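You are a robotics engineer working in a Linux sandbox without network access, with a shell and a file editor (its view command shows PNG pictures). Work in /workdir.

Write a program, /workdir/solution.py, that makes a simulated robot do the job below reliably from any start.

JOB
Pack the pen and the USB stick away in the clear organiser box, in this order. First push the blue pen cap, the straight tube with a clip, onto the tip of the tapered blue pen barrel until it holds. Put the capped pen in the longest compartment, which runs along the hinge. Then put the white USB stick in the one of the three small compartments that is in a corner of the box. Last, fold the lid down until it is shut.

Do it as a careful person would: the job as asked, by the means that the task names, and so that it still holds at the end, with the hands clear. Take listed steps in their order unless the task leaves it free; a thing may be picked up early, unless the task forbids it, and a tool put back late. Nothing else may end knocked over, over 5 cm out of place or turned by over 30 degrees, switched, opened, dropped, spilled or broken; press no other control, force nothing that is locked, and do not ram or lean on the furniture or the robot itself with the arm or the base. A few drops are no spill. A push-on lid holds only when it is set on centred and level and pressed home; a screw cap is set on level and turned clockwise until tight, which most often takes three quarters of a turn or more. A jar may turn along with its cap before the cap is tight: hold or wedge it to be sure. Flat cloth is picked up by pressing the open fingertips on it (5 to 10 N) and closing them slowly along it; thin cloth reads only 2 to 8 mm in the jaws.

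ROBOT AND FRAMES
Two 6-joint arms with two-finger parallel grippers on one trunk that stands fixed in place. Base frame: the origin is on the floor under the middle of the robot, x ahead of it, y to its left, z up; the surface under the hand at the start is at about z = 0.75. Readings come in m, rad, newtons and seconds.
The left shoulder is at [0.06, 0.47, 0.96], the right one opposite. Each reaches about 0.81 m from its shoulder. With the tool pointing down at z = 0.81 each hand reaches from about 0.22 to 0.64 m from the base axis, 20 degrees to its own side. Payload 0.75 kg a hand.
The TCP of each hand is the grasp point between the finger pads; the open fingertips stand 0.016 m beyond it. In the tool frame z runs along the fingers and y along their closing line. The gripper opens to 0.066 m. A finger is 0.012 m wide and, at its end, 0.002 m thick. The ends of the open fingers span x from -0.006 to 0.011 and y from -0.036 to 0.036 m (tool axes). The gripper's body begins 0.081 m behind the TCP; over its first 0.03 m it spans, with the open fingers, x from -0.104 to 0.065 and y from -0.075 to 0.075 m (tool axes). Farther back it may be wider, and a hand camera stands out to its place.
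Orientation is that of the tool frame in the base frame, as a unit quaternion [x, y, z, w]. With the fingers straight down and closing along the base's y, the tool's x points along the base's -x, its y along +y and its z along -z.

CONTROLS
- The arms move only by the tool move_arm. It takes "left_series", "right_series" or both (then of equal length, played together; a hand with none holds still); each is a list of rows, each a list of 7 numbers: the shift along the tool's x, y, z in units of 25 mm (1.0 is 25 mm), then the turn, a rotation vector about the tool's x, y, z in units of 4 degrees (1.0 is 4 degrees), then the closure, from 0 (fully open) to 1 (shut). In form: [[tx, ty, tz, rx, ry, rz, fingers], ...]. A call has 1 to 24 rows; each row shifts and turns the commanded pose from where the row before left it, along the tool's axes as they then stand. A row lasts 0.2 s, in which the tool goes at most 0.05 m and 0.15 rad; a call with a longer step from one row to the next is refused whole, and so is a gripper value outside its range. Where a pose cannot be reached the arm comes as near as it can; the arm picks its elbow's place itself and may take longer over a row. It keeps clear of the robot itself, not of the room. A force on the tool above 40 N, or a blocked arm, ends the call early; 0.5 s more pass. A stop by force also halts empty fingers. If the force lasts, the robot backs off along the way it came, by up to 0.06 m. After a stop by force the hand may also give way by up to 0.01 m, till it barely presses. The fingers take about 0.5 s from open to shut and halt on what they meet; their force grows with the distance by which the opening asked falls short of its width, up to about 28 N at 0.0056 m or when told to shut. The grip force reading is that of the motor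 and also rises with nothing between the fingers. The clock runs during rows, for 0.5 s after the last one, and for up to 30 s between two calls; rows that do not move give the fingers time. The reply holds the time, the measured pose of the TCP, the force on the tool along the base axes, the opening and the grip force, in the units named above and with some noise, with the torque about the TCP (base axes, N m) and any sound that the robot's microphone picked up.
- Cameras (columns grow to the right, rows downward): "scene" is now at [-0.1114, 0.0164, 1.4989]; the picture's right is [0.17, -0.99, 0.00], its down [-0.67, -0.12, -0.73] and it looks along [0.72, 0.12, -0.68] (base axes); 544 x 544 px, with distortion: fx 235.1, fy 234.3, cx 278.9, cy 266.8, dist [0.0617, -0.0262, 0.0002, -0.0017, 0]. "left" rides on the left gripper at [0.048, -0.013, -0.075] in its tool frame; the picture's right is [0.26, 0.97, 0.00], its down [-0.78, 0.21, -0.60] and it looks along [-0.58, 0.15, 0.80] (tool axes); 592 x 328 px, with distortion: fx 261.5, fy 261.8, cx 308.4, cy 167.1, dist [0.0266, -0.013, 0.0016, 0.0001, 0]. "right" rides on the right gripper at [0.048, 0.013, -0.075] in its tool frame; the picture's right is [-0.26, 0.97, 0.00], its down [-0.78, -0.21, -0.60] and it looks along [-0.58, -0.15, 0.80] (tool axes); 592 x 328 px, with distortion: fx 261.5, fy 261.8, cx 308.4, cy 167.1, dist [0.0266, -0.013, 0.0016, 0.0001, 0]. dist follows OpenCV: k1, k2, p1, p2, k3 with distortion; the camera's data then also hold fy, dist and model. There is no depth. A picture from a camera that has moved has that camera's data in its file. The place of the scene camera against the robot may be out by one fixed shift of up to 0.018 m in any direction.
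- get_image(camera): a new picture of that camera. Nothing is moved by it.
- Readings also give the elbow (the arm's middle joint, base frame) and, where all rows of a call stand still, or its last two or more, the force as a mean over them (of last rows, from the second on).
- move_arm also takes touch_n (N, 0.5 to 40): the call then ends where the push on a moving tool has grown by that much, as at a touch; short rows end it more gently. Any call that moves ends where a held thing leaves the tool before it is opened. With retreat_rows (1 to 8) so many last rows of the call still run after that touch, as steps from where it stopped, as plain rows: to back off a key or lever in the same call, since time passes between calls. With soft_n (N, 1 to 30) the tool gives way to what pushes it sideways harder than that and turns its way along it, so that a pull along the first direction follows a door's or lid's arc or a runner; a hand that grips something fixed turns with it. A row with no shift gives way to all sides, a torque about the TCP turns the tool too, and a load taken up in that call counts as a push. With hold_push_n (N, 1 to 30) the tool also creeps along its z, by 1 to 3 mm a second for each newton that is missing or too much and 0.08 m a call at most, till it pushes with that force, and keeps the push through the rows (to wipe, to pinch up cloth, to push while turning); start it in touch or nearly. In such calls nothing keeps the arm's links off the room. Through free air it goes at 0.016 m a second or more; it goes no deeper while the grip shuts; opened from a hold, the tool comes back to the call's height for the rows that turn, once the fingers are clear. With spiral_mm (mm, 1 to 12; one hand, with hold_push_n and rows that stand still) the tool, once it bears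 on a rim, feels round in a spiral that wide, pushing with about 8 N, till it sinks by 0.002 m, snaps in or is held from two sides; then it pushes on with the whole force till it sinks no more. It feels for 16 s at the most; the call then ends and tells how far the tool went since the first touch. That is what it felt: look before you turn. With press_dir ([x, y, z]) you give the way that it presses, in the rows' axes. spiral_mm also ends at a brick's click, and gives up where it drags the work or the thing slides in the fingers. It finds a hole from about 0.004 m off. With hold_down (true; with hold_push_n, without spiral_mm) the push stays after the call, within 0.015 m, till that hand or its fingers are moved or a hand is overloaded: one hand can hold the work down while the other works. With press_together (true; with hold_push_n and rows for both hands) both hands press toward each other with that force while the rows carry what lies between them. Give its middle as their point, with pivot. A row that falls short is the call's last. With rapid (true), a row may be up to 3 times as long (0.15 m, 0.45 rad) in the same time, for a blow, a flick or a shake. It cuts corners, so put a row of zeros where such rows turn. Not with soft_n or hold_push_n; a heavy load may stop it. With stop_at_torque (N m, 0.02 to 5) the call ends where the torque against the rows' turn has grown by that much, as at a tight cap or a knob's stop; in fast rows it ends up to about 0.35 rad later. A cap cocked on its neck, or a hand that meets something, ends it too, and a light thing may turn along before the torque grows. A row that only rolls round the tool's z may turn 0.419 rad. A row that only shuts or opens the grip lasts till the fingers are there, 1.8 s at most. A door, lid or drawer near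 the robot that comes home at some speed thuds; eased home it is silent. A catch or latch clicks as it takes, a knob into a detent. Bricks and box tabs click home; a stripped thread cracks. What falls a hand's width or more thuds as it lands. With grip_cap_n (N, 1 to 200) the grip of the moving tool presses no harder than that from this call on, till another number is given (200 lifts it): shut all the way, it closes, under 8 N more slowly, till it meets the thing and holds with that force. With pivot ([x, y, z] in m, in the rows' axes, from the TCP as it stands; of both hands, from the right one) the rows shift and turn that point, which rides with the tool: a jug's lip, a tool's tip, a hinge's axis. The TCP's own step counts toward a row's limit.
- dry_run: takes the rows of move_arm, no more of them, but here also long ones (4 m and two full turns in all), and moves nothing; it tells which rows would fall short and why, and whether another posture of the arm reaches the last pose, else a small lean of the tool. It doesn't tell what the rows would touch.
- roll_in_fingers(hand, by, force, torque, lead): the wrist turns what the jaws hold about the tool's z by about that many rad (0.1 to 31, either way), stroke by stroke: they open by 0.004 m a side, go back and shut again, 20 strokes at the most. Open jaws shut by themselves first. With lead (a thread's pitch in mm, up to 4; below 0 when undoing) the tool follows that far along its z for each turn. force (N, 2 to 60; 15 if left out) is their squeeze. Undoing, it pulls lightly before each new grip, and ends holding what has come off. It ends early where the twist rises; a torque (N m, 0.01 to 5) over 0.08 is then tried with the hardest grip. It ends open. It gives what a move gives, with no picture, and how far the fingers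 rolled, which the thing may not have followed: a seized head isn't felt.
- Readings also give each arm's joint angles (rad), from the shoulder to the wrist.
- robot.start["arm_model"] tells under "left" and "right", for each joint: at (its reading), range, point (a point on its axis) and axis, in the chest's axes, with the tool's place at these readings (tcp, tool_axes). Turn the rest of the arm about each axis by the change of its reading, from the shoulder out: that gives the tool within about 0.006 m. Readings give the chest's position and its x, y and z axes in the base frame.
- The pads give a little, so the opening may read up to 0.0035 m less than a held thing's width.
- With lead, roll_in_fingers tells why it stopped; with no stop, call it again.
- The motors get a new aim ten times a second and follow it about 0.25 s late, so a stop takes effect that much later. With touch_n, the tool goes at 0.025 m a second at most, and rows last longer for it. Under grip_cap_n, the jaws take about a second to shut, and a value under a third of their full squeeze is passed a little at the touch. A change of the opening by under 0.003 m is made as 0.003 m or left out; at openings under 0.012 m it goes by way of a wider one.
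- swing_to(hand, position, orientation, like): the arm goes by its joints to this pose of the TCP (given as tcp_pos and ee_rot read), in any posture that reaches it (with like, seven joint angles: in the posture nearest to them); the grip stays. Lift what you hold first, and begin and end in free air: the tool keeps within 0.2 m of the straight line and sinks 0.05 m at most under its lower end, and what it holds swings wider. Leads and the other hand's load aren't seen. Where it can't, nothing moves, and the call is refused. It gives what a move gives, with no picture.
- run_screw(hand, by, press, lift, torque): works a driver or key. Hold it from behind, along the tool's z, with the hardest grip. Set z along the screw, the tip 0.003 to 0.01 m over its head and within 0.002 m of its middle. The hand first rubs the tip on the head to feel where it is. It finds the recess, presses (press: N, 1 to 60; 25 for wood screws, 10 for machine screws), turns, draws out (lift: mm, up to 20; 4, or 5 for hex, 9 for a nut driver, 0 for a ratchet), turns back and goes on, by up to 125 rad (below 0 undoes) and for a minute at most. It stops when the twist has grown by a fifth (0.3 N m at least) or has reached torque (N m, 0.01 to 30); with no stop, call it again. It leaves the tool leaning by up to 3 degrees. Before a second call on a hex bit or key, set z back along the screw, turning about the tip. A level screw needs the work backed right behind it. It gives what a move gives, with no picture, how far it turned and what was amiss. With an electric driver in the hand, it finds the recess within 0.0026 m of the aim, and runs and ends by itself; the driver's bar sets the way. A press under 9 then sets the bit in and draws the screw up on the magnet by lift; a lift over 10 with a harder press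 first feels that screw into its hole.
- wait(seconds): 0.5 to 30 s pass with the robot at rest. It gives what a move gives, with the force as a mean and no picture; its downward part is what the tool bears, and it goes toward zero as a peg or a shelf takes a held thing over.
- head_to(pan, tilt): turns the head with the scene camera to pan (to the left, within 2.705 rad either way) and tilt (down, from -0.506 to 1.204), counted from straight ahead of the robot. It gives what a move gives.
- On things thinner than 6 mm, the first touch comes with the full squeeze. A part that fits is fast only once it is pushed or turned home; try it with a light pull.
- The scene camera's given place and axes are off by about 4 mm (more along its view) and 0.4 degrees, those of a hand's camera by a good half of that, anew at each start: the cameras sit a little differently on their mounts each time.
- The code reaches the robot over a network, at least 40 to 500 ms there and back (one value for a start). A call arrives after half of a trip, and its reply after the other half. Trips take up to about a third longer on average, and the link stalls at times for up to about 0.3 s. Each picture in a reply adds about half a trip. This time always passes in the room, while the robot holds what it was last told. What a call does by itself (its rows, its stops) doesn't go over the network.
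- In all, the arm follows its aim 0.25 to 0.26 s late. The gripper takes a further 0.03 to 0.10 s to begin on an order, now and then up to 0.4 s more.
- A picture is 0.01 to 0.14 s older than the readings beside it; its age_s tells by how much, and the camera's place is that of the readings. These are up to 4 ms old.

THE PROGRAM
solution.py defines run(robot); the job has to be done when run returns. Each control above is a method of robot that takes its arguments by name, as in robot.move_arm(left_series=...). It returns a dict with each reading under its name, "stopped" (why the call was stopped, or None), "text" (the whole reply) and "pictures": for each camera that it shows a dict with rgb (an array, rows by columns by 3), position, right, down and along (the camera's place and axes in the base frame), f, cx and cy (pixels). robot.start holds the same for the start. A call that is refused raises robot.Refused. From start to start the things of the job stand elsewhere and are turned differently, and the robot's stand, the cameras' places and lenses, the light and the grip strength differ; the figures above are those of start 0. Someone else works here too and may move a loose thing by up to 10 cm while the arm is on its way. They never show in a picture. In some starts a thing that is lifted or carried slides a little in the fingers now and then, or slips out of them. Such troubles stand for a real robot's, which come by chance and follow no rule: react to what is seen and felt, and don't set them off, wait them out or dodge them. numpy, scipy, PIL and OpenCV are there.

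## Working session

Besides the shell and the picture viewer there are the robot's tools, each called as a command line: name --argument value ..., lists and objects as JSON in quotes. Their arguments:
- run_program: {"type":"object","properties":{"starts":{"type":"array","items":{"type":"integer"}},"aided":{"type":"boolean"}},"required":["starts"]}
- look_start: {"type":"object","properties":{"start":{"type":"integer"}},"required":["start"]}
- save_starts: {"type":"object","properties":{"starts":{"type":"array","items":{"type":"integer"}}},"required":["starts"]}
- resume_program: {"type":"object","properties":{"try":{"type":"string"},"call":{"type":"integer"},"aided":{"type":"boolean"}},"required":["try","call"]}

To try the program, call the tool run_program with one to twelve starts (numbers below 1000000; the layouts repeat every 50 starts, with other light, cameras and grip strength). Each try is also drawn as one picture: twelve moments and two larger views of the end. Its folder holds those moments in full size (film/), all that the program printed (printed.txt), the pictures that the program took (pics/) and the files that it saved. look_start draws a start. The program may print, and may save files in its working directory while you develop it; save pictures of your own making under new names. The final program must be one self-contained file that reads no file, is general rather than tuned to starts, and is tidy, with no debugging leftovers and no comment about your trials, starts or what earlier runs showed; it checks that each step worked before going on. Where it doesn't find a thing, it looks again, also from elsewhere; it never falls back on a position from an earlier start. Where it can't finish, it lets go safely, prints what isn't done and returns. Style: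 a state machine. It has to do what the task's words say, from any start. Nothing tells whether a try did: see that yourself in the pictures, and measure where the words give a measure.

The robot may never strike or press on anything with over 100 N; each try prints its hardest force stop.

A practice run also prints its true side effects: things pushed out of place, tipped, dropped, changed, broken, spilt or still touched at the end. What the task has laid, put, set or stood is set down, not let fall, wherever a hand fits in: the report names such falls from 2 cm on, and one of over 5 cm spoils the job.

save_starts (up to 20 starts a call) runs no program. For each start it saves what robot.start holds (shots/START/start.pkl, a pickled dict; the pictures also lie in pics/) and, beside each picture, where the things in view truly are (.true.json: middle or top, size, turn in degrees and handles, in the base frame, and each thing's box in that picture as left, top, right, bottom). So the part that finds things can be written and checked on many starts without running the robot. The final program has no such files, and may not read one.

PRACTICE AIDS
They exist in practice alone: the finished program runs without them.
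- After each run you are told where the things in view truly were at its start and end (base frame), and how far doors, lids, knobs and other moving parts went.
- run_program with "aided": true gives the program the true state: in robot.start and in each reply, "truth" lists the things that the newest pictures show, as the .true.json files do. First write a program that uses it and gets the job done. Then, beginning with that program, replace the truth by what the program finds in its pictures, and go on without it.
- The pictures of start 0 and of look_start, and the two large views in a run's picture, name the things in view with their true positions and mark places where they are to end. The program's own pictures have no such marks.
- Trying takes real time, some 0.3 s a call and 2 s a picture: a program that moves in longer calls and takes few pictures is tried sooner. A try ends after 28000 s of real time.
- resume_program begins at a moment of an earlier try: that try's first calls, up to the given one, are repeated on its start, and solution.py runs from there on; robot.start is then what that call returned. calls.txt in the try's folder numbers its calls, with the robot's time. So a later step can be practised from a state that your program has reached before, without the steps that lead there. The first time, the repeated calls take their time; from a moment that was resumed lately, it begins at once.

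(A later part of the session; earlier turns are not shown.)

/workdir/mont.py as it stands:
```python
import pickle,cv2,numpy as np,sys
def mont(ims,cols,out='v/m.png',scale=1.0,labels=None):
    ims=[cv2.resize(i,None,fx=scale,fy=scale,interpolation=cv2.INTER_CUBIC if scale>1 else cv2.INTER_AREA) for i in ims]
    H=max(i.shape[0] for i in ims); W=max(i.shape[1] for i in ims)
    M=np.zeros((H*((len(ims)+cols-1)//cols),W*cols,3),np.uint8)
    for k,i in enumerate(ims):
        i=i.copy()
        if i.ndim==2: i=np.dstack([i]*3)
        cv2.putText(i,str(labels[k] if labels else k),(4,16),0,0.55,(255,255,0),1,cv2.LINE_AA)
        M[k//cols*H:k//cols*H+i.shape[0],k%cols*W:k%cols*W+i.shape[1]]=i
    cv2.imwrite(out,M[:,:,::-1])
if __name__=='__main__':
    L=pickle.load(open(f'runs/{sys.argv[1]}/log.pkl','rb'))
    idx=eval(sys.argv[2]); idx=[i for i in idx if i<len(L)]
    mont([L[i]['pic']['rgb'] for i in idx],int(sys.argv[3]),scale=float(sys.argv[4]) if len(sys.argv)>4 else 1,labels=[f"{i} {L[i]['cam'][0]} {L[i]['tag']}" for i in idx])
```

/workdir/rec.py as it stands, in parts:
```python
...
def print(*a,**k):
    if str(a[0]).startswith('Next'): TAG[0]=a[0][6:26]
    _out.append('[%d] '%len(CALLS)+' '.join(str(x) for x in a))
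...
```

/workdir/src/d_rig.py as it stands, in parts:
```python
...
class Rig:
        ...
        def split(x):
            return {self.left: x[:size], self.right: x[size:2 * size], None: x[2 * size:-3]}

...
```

View /workdir/v/m.png

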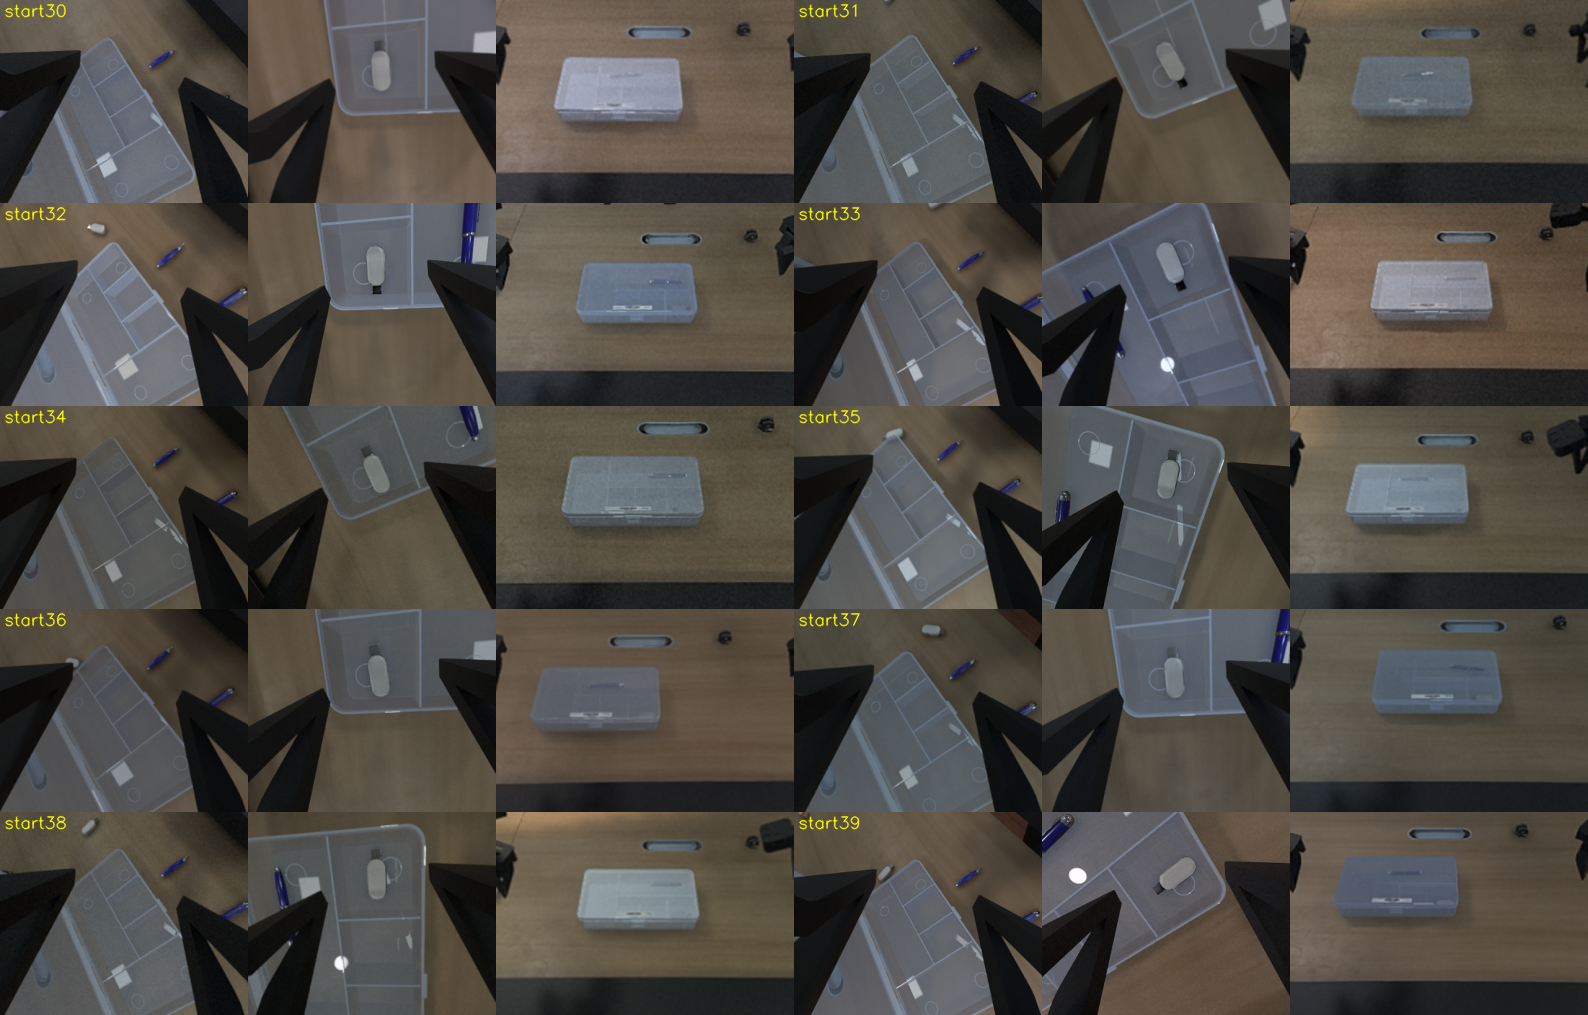

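```bash
cd /workdir; cat > t32.py <<'E'
import sys,glob,cv2,os,numpy as np
from mont import mont
ims=[];lab=[]
for d in sorted(glob.glob(f'runs/{sys.argv[1]}_start*')):
    P=sorted(glob.glob(d+'/pics/*.png')); H=[p for p in P if 'scene' not in p]; S=[p for p in P if 'scene' in p]
    k=[i for i,p in enumerate(P) if 'scene' in p]
    pen=[P[i+1] for i in k[:-1] if i-1 in k and 'scene' not in P[i+1] and i>12][0]
    a,b=(cv2.imread(p)[:,:,::-1] for p in(pen,H[-1])); s=cv2.imread(S[-1])[:,:,::-1]
    s=cv2.resize(s[190:354,160:400],None,fx=2,fy=2,interpolation=cv2.INTER_CUBIC)
    ims.append(np.hstack([a[:,100:500],b[:,100:500],s]) if len(sys.argv)>2 else a[:260,140:480]); lab.append(d.split('_')[-1])
mont(ims,2 if len(sys.argv)>2 else 5,scale=.62 if len(sys.argv)>2 else .9,labels=lab)
E
python3 t32.py 030
```

```text
(no output)
```

View /workdir/v/m.png

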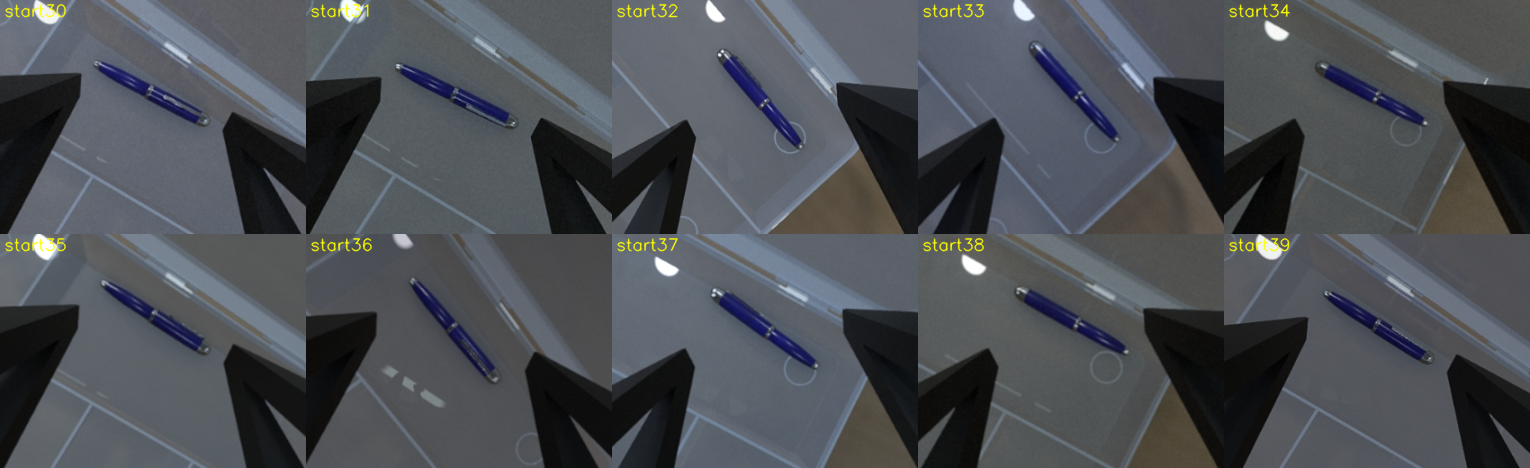

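run_program --starts '[40,41,42,43,44,45,46,47,48,49]'

```text
start 40: the program ran to its end; ended at 265 s after 155 calls; force stops 0; side effects: none; picture: runs/031_start40/film.png
truly, at the start (base frame, m): pen barrel middle [0.29, 0.0, 0.756], turned -90.0 degrees; organiser's long back compartment top [0.504, 0.018, 0.752], turned -90.0 degrees; wide USB stick middle [0.372, -0.179, 0.755], turned 18.0 degrees; organiser's right small compartment top [0.411, -0.056, 0.752], turned -90.0 degrees; organiser lid middle [0.564, 0.07, 0.904], turned to 86.0 degrees (shut 0.0, open 191.0); organiser latch middle [0.543, 0.07, 1.01], turned to 26.0 degrees (shut 0.0, open 80.0); pen cap middle [0.259, 0.15, 0.758], turned -90.0 degrees; organiser box middle [0.457, 0.07, 0.777], turned -90.0 degrees
truly, at the end (base frame, m): pen barrel middle [0.542, 0.077, 0.759], turned -179.0 degrees; organiser's long back compartment top [0.505, 0.018, 0.752], turned -90.0 degrees; wide USB stick middle [0.415, -0.06, 0.757], turned 86.0 degrees; organiser's right small compartment top [0.411, -0.057, 0.752], turned -90.0 degrees; organiser lid middle [0.46, 0.07, 0.813], turned to -0.0 degrees (shut 0.0, open 191.0); organiser latch middle [0.353, 0.07, 0.8], turned to 26.0 degrees (shut 0.0, open 80.0); organiser box middle [0.457, 0.07, 0.777], turned -90.0 degrees
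truly, parts that move: organiser lid turns from 0 (shut) to 191 (open) degrees: 86 at the start, -0 to 86 on the way, -0 at the end; organiser latch turns from 0 (shut) to 80 (open) degrees: 26 at the start, 26 to 26 on the way, 26 at the end
Next: measure the box.
Next: pick up the cap.
Next: pick up the barrel.
Next: push the cap onto the barrel.
Next: put the pen in the long compartment.
Next: pick up the USB stick.
Setback: the fingers missed the USB stick.
Next: pick up the USB stick.
Next: put the USB stick in the corner compartment.
Next: fold the lid down.
Next: make sure that the lid is shut.
Done: the capped pen and the USB stick are in their compartments and the lid is shut.

start 41: the program ran to its end; ended at 221 s after 135 calls; force stops 0; side effects: none; picture: runs/031_start41/film.png
truly, at the start (base frame, m): pen barrel middle [0.34, -0.05, 0.756], turned -90.0 degrees; organiser's long back compartment top [0.554, -0.032, 0.752], turned -90.0 degrees; wide USB stick middle [0.267, -0.216, 0.755], turned 87.0 degrees; organiser's right small compartment top [0.461, -0.106, 0.752], turned -90.0 degrees; organiser lid middle [0.614, 0.02, 0.904], turned to 86.0 degrees (shut 0.0, open 191.0); organiser latch middle [0.593, 0.02, 1.01], turned to 26.0 degrees (shut 0.0, open 80.0); pen cap middle [0.309, 0.1, 0.758], turned -90.0 degrees; organiser box middle [0.507, 0.02, 0.777], turned -90.0 degrees
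truly, at the end (base frame, m): pen barrel middle [0.576, -0.095, 0.759], turned 178.0 degrees; wide USB stick middle [0.466, -0.109, 0.757], turned 87.0 degrees; organiser's right small compartment top [0.462, -0.108, 0.752], turned -90.0 degrees; organiser lid middle [0.511, 0.018, 0.813], turned to -0.0 degrees (shut 0.0, open 191.0)
truly, parts that move: organiser lid turns from 0 (shut) to 191 (open) degrees: 86 at the start, -0 to 86 on the way, -0 at the end; organiser latch turns from 0 (shut) to 80 (open) degrees: 26 at the start, 26 to 26 on the way, 26 at the end
Next: measure the box.
Next: pick up the cap.
Next: pick up the barrel.
Next: push the cap onto the barrel.
Next: put the pen in the long compartment.
Next: pick up the USB stick.
Next: put the USB stick in the corner compartment.
Next: fold the lid down.
Next: make sure that the lid is shut.
Done: the capped pen and the USB stick are in their compartments and the lid is shut.

start 42: the program ran to its end; ended at 256 s after 158 calls; force stops 0; side effects: none; picture: runs/031_start42/film.png
truly, at the start (base frame, m): pen barrel middle [0.29, 0.05, 0.756], turned -90.0 degrees; organiser's long back compartment top [0.504, 0.068, 0.752], turned -90.0 degrees; wide USB stick middle [0.383, -0.204, 0.755], turned -127.0 degrees; organiser's right small compartment top [0.411, -0.006, 0.752], turned -90.0 degrees; organiser lid middle [0.564, 0.12, 0.904], turned to 86.0 degrees (shut 0.0, open 191.0); organiser latch middle [0.543, 0.12, 1.01], turned to 26.0 degrees (shut 0.0, open 80.0); pen cap middle [0.259, 0.2, 0.758], turned -90.0 degrees; organiser box middle [0.457, 0.12, 0.777], turned -90.0 degrees
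truly, at the end (base frame, m): pen barrel middle [0.538, 0.125, 0.759], turned -174.0 degrees; organiser's long back compartment top [0.506, 0.067, 0.752], turned -90.0 degrees; wide USB stick middle [0.414, -0.01, 0.757], turned -97.0 degrees; organiser's right small compartment top [0.412, -0.007, 0.752], turned -90.0 degrees; organiser lid middle [0.461, 0.119, 0.813], turned to -0.0 degrees (shut 0.0, open 191.0); organiser latch middle [0.354, 0.119, 0.8], turned to 26.0 degrees (shut 0.0, open 80.0); organiser box middle [0.458, 0.119, 0.777], turned -90.0 degrees
truly, parts that move: organiser lid turns from 0 (shut) to 191 (open) degrees: 86 at the start, -0 to 86 on the way, -0 at the end; organiser latch turns from 0 (shut) to 80 (open) degrees: 26 at the start, 26 to 26 on the way, 26 at the end
Next: measure the box.
Next: pick up the cap.
Next: pick up the barrel.
Next: push the cap onto the barrel.
Next: put the pen in the long compartment.
Next: pick up the USB stick.
Setback: the fingers missed the USB stick.
Next: pick up the USB stick.
Next: put the USB stick in the corner compartment.
Next: fold the lid down.
Next: make sure that the lid is shut.
Done: the capped pen and the USB stick are in their compartments and the lid is shut.

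start 43: the program ran to its end; ended at 241 s after 146 calls; force stops 0; side effects: none; picture: runs/031_start43/film.png
truly, at the start (base frame, m): pen barrel middle [0.34, 0.0, 0.756], turned -90.0 degrees; organiser's long back compartment top [0.554, 0.018, 0.752], turned -90.0 degrees; wide USB stick middle [0.381, -0.145, 0.755], turned 178.0 degrees; organiser's right small compartment top [0.461, -0.056, 0.752], turned -90.0 degrees; organiser lid middle [0.614, 0.07, 0.904], turned to 86.0 degrees (shut 0.0, open 191.0); organiser latch middle [0.593, 0.07, 1.01], turned to 26.0 degrees (shut 0.0, open 80.0); pen cap middle [0.309, 0.15, 0.758], turned -90.0 degrees; organiser box middle [0.507, 0.07, 0.777], turned -90.0 degrees
truly, at the end (base frame, m): pen barrel middle [0.587, 0.073, 0.759], turned -179.0 degrees; organiser's long back compartment top [0.555, 0.017, 0.752], turned -90.0 degrees; wide USB stick middle [0.466, -0.06, 0.757], turned -92.0 degrees; organiser's right small compartment top [0.462, -0.058, 0.752], turned -90.0 degrees; organiser lid middle [0.511, 0.069, 0.813], turned to -0.0 degrees (shut 0.0, open 191.0); organiser box middle [0.508, 0.069, 0.777], turned -90.0 degrees
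truly, parts that move: organiser lid turns from 0 (shut) to 191 (open) degrees: 86 at the start, -0 to 86 on the way, -0 at the end; organiser latch turns from 0 (shut) to 80 (open) degrees: 26 at the start, 26 to 26 on the way, 26 at the end
Next: measure the box.
Next: pick up the cap.
Next: pick up the barrel.
Next: push the cap onto the barrel.
Next: put the pen in the long compartment.
Next: pick up the USB stick.
Setback: the USB stick is no longer where it was.
Next: pick up the USB stick.
Next: put the USB stick in the corner compartment.
Next: fold the lid down.
Next: make sure that the lid is shut.
Done: the capped pen and the USB stick are in their compartments and the lid is shut.

start 44: the program ran to its end; ended at 292 s after 143 calls; force stops 0; side effects: none; picture: runs/031_start44/film.png
truly, at the start (base frame, m): pen barrel middle [0.29, 0.0, 0.756], turned -90.0 degrees; organiser's long back compartment top [0.504, 0.018, 0.752], turned -90.0 degrees; wide USB stick middle [0.286, -0.136, 0.755], turned 11.0 degrees; organiser's right small compartment top [0.411, -0.056, 0.752], turned -90.0 degrees; organiser lid middle [0.564, 0.07, 0.904], turned to 86.0 degrees (shut 0.0, open 191.0); organiser latch middle [0.543, 0.07, 1.01], turned to 26.0 degrees (shut 0.0, open 80.0); pen cap middle [0.259, 0.15, 0.758], turned -90.0 degrees; organiser box middle [0.457, 0.07, 0.777], turned -90.0 degrees
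truly, at the end (base frame, m): pen barrel middle [0.536, -0.044, 0.759], turned -179.0 degrees; organiser's long back compartment top [0.506, 0.016, 0.752], turned -90.0 degrees; wide USB stick middle [0.413, -0.064, 0.757], turned 95.0 degrees; organiser's right small compartment top [0.412, -0.058, 0.752], turned -90.0 degrees; organiser lid middle [0.461, 0.068, 0.813], turned to -0.0 degrees (shut 0.0, open 191.0); organiser latch middle [0.354, 0.068, 0.8], turned to 26.0 degrees (shut 0.0, open 80.0); organiser box middle [0.459, 0.068, 0.777], turned -90.0 degrees
truly, parts that move: organiser lid turns from 0 (shut) to 191 (open) degrees: 86 at the start, -0 to 86 on the way, -0 at the end; organiser latch turns from 0 (shut) to 80 (open) degrees: 26 at the start, 26 to 26 on the way, 26 at the end
Next: measure the box.
Next: pick up the cap.
Next: pick up the barrel.
Next: push the cap onto the barrel.
Next: put the pen in the long compartment.
Next: pick up the USB stick.
Next: put the USB stick in the corner compartment.
Next: fold the lid down.
Next: make sure that the lid is shut.
Done: the capped pen and the USB stick are in their compartments and the lid is shut.

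start 45: the program ran to its end; ended at 300 s after 184 calls; force stops 0; side effects: none; picture: runs/031_start45/film.png
truly, at the start (base frame, m): pen barrel middle [0.29, 0.0, 0.756], turned -90.0 degrees; organiser's long back compartment top [0.504, 0.018, 0.752], turned -90.0 degrees; wide USB stick middle [0.354, -0.308, 0.755], turned -152.0 degrees; organiser's right small compartment top [0.411, -0.056, 0.752], turned -90.0 degrees; organiser lid middle [0.564, 0.07, 0.904], turned to 86.0 degrees (shut 0.0, open 191.0); organiser latch middle [0.543, 0.07, 1.01], turned to 26.0 degrees (shut 0.0, open 80.0); pen cap middle [0.259, 0.15, 0.758], turned -90.0 degrees; organiser box middle [0.457, 0.07, 0.777], turned -90.0 degrees
truly, at the end (base frame, m): pen barrel middle [0.544, 0.076, 0.759], turned 180.0 degrees; organiser's long back compartment top [0.505, 0.016, 0.752], turned -90.0 degrees; wide USB stick middle [0.415, -0.065, 0.757], turned -87.0 degrees; organiser's right small compartment top [0.412, -0.059, 0.752], turned -90.0 degrees; organiser lid middle [0.46, 0.068, 0.813], turned to -0.0 degrees (shut 0.0, open 191.0); organiser box middle [0.458, 0.068, 0.777], turned -90.0 degrees
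truly, parts that move: organiser lid turns from 0 (shut) to 191 (open) degrees: 86 at the start, -0 to 86.1 on the way, -0 at the end; organiser latch turns from 0 (shut) to 80 (open) degrees: 26 at the start, 26 to 26 on the way, 26 at the end
Next: measure the box.
Next: pick up the cap.
Next: pick up the barrel.
Next: push the cap onto the barrel.
Next: put the pen in the long compartment.
Next: pick up the USB stick.
Next: put the USB stick in the corner compartment.
Setback: a move was stopped: stopped in row 1 (right hand): the held thing left the tool; the commanded pose is now the measured one.
Next: pick up the USB stick.
Setback: the fingers missed the USB stick.
Next: pick up the USB stick.
Next: put the USB stick in the corner compartment.
Next: fold the lid down.
Next: make sure that the lid is shut.
Done: the capped pen and the USB stick are in their compartments and the lid is shut.

start 46: the program ran to its end; ended at 266 s after 141 calls; force stops 0; side effects: none; picture: runs/031_start46/film.png
truly, at the start (base frame, m): pen barrel middle [0.29, 0.05, 0.756], turned -90.0 degrees; organiser's long back compartment top [0.504, 0.068, 0.752], turned -90.0 degrees; wide USB stick middle [0.49, -0.167, 0.755], turned -88.0 degrees; organiser's right small compartment top [0.411, -0.006, 0.752], turned -90.0 degrees; organiser lid middle [0.564, 0.12, 0.904], turned to 86.0 degrees (shut 0.0, open 191.0); organiser latch middle [0.543, 0.12, 1.01], turned to 26.0 degrees (shut 0.0, open 80.0); pen cap middle [0.259, 0.2, 0.758], turned -90.0 degrees; organiser box middle [0.457, 0.12, 0.777], turned -90.0 degrees
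truly, at the end (base frame, m): pen barrel middle [0.539, 0.127, 0.759], turned -174.0 degrees; organiser's long back compartment top [0.506, 0.067, 0.752], turned -90.0 degrees; wide USB stick middle [0.415, -0.012, 0.757], turned -90.0 degrees; organiser's right small compartment top [0.412, -0.008, 0.752], turned -90.0 degrees; organiser lid middle [0.461, 0.119, 0.813], turned to -0.0 degrees (shut 0.0, open 191.0); organiser latch middle [0.355, 0.119, 0.8], turned to 26.0 degrees (shut 0.0, open 80.0); organiser box middle [0.459, 0.119, 0.777], turned -90.0 degrees
truly, parts that move: organiser lid turns from 0 (shut) to 191 (open) degrees: 86 at the start, -0 to 86 on the way, -0 at the end; organiser latch turns from 0 (shut) to 80 (open) degrees: 26 at the start, 26 to 26 on the way, 26 at the end
Next: measure the box.
Next: pick up the cap.
Next: pick up the barrel.
Next: push the cap onto the barrel.
Next: put the pen in the long compartment.
Next: pick up the USB stick.
Next: put the USB stick in the corner compartment.
Next: fold the lid down.
Next: make sure that the lid is shut.
Done: the capped pen and the USB stick are in their compartments and the lid is shut.

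start 47: the program ran to its end; ended at 296 s after 167 calls; force stops 0; side effects: none; picture: runs/031_start47/film.png
truly, at the start (base frame, m): pen barrel middle [0.29, 0.0, 0.756], turned -90.0 degrees; organiser's long back compartment top [0.504, 0.018, 0.752], turned -90.0 degrees; wide USB stick middle [0.248, -0.085, 0.755], turned 61.0 degrees; organiser's right small compartment top [0.411, -0.056, 0.752], turned -90.0 degrees; organiser lid middle [0.564, 0.07, 0.904], turned to 86.0 degrees (shut 0.0, open 191.0); organiser latch middle [0.543, 0.07, 1.01], turned to 26.0 degrees (shut 0.0, open 80.0); pen cap middle [0.259, 0.15, 0.758], turned -90.0 degrees; organiser box middle [0.457, 0.07, 0.777], turned -90.0 degrees
truly, at the end (base frame, m): pen barrel middle [0.546, 0.074, 0.759], turned 179.0 degrees; organiser's long back compartment top [0.506, 0.016, 0.752], turned -90.0 degrees; wide USB stick middle [0.415, -0.057, 0.757], turned 82.0 degrees; organiser's right small compartment top [0.412, -0.059, 0.752], turned -90.0 degrees; organiser lid middle [0.461, 0.068, 0.813], turned to -0.0 degrees (shut 0.0, open 191.0); organiser box middle [0.459, 0.068, 0.777], turned -90.0 degrees
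truly, parts that move: organiser lid turns from 0 (shut) to 191 (open) degrees: 86 at the start, -0 to 86 on the way, -0 at the end; organiser latch turns from 0 (shut) to 80 (open) degrees: 26 at the start, 26 to 26 on the way, 26 at the end
Next: measure the box.
Next: pick up the cap.
Next: pick up the barrel.
Next: push the cap onto the barrel.
Next: put the pen in the long compartment.
Next: pick up the USB stick.
Setback: the fingers missed the USB stick.
Next: pick up the USB stick.
Next: put the USB stick in the corner compartment.
Next: fold the lid down.
Next: make sure that the lid is shut.
Done: the capped pen and the USB stick are in their compartments and the lid is shut.

start 48: the program ran to its end; ended at 224 s after 137 calls; force stops 0; side effects: none; picture: runs/031_start48/film.png
truly, at the start (base frame, m): pen barrel middle [0.29, 0.05, 0.756], turned -90.0 degrees; organiser's long back compartment top [0.504, 0.068, 0.752], turned -90.0 degrees; wide USB stick middle [0.35, -0.18, 0.755], turned 113.0 degrees; organiser's right small compartment top [0.411, -0.006, 0.752], turned -90.0 degrees; organiser lid middle [0.564, 0.12, 0.904], turned to 86.0 degrees (shut 0.0, open 191.0); organiser latch middle [0.543, 0.12, 1.01], turned to 26.0 degrees (shut 0.0, open 80.0); pen cap middle [0.259, 0.2, 0.758], turned -90.0 degrees; organiser box middle [0.457, 0.12, 0.777], turned -90.0 degrees
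truly, at the end (base frame, m): pen barrel middle [0.532, 0.126, 0.759], turned 3.0 degrees; organiser's long back compartment top [0.506, 0.067, 0.752], turned -90.0 degrees; wide USB stick middle [0.416, -0.012, 0.757], turned 90.0 degrees; organiser's right small compartment top [0.412, -0.008, 0.752], turned -90.0 degrees; organiser lid middle [0.461, 0.118, 0.813], turned to -0.0 degrees (shut 0.0, open 191.0); organiser box middle [0.459, 0.118, 0.777], turned -90.0 degrees; pen cap middle [0.534, 0.083, 0.76], turned 3.0 degrees
truly, parts that move: organiser lid turns from 0 (shut) to 191 (open) degrees: 86 at the start, -0 to 86 on the way, -0 at the end; organiser latch turns from 0 (shut) to 80 (open) degrees: 26 at the start, 26 to 26 on the way, 26 at the end
Next: measure the box.
Next: pick up the cap.
Next: pick up the barrel.
Next: push the cap onto the barrel.
Next: put the pen in the long compartment.
Next: pick up the USB stick.
Next: put the USB stick in the corner compartment.
Next: fold the lid down.
Next: make sure that the lid is shut.
Done: the capped pen and the USB stick are in their compartments and the lid is shut.

start 49: the program ran to its end; ended at 219 s after 138 calls; force stops 0; side effects: none; picture: runs/031_start49/film.png
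truly, at the start (base frame, m): pen barrel middle [0.29, 0.05, 0.756], turned -90.0 degrees; organiser's long back compartment top [0.504, 0.068, 0.752], turned -90.0 degrees; wide USB stick middle [0.392, -0.135, 0.755], turned 106.0 degrees; organiser's right small compartment top [0.411, -0.006, 0.752], turned -90.0 degrees; organiser lid middle [0.564, 0.12, 0.904], turned to 86.0 degrees (shut 0.0, open 191.0); organiser latch middle [0.543, 0.12, 1.01], turned to 26.0 degrees (shut 0.0, open 80.0); pen cap middle [0.259, 0.2, 0.758], turned -90.0 degrees; organiser box middle [0.457, 0.12, 0.777], turned -90.0 degrees
truly, at the end (base frame, m): pen barrel middle [0.535, 0.122, 0.759], turned -12.0 degrees; organiser's long back compartment top [0.506, 0.067, 0.752], turned -90.0 degrees; wide USB stick middle [0.414, -0.011, 0.757], turned 92.0 degrees; organiser's right small compartment top [0.412, -0.008, 0.752], turned -90.0 degrees; organiser lid middle [0.461, 0.118, 0.813], turned to -0.0 degrees (shut 0.0, open 191.0); organiser box middle [0.459, 0.118, 0.777], turned -90.0 degrees; pen cap middle [0.536, 0.079, 0.76], turned 1.0 degrees
truly, parts that move: organiser lid turns from 0 (shut) to 191 (open) degrees: 86 at the start, -0 to 86.1 on the way, -0 at the end; organiser latch turns from 0 (shut) to 80 (open) degrees: 26 at the start, 26 to 26 on the way, 26 at the end
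Next: measure the box.
Next: pick up the cap.
Next: pick up the barrel.
Next: push the cap onto the barrel.
Next: put the pen in the long compartment.
Next: pick up the USB stick.
Next: put the USB stick in the corner compartment.
Next: fold the lid down.
Next: make sure that the lid is shut.
Done: the capped pen and the USB stick are in their compartments and the lid is shut.
```

```bash
cd /workdir; python3 t32.py 031 all; cp v/m.png v/m2.png; cat > t33.py <<'E'
import glob,cv2,numpy as np
from mont import mont
ims=[];lab=[]
for d in ['030_start38','031_start40','031_start42','031_start43','031_start45','031_start47']:
    P=sorted(glob.glob(f'runs/{d}/pics/*.png')); k=[i for i,p in enumerate(P) if 'scene' in p]
    j=[i+2 for i in k[:-1] if i-1 in k and 'scene' not in P[i+1] and i>12][0]
    print(d,[p.split('/')[-1][:-4] for p in P[j:]])
    S=[p for p in P[j:] if 'scene' in p][:4]
    for p in S:
        ims.append(cv2.resize(cv2.imread(p)[230:350,230:430,::-1],None,fx=1.6,fy=1.6,interpolation=cv2.INTER_CUBIC)); lab.append(d[-2:]+' '+p.split('/')[-1][:3])
mont(ims,4,labels=lab)
E
python3 t33.py
```

```text
030_start38 ['118_scene', '120_right', '124_right', '128_scene', '130_right', '132_right', '143_scene', '145_scene', '155_right', '157_scene', '160_scene', '169_scene']
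031_start40 ['115_scene', '118_right', '121_right', '134_scene', '137_right', '141_right', '151_scene', '153_scene', '163_right', '165_scene', '168_scene', '176_scene']
031_start42 ['118_scene', '121_right', '124_right', '137_scene', '140_right', '142_right', '152_scene', '154_scene', '165_right', '167_scene', '170_scene', '178_scene']
031_start43 ['115_scene', '118_right', '121_right', '125_scene', '127_right', '129_right', '139_scene', '141_scene', '152_right', '154_scene', '157_scene', '165_scene']
031_start45 ['119_scene', '122_right', '125_right', '136_scene', '142_scene', '145_right', '147_right', '161_scene', '164_right', '166_right', '176_scene', '179_scene', '188_right', '191_scene', '194_scene', '205_scene']
031_start47 ['118_scene', '121_right', '124_right', '137_scene', '140_right', '144_right', '158_scene', '163_scene', '176_right', '178_scene', '181_scene', '189_scene']
```

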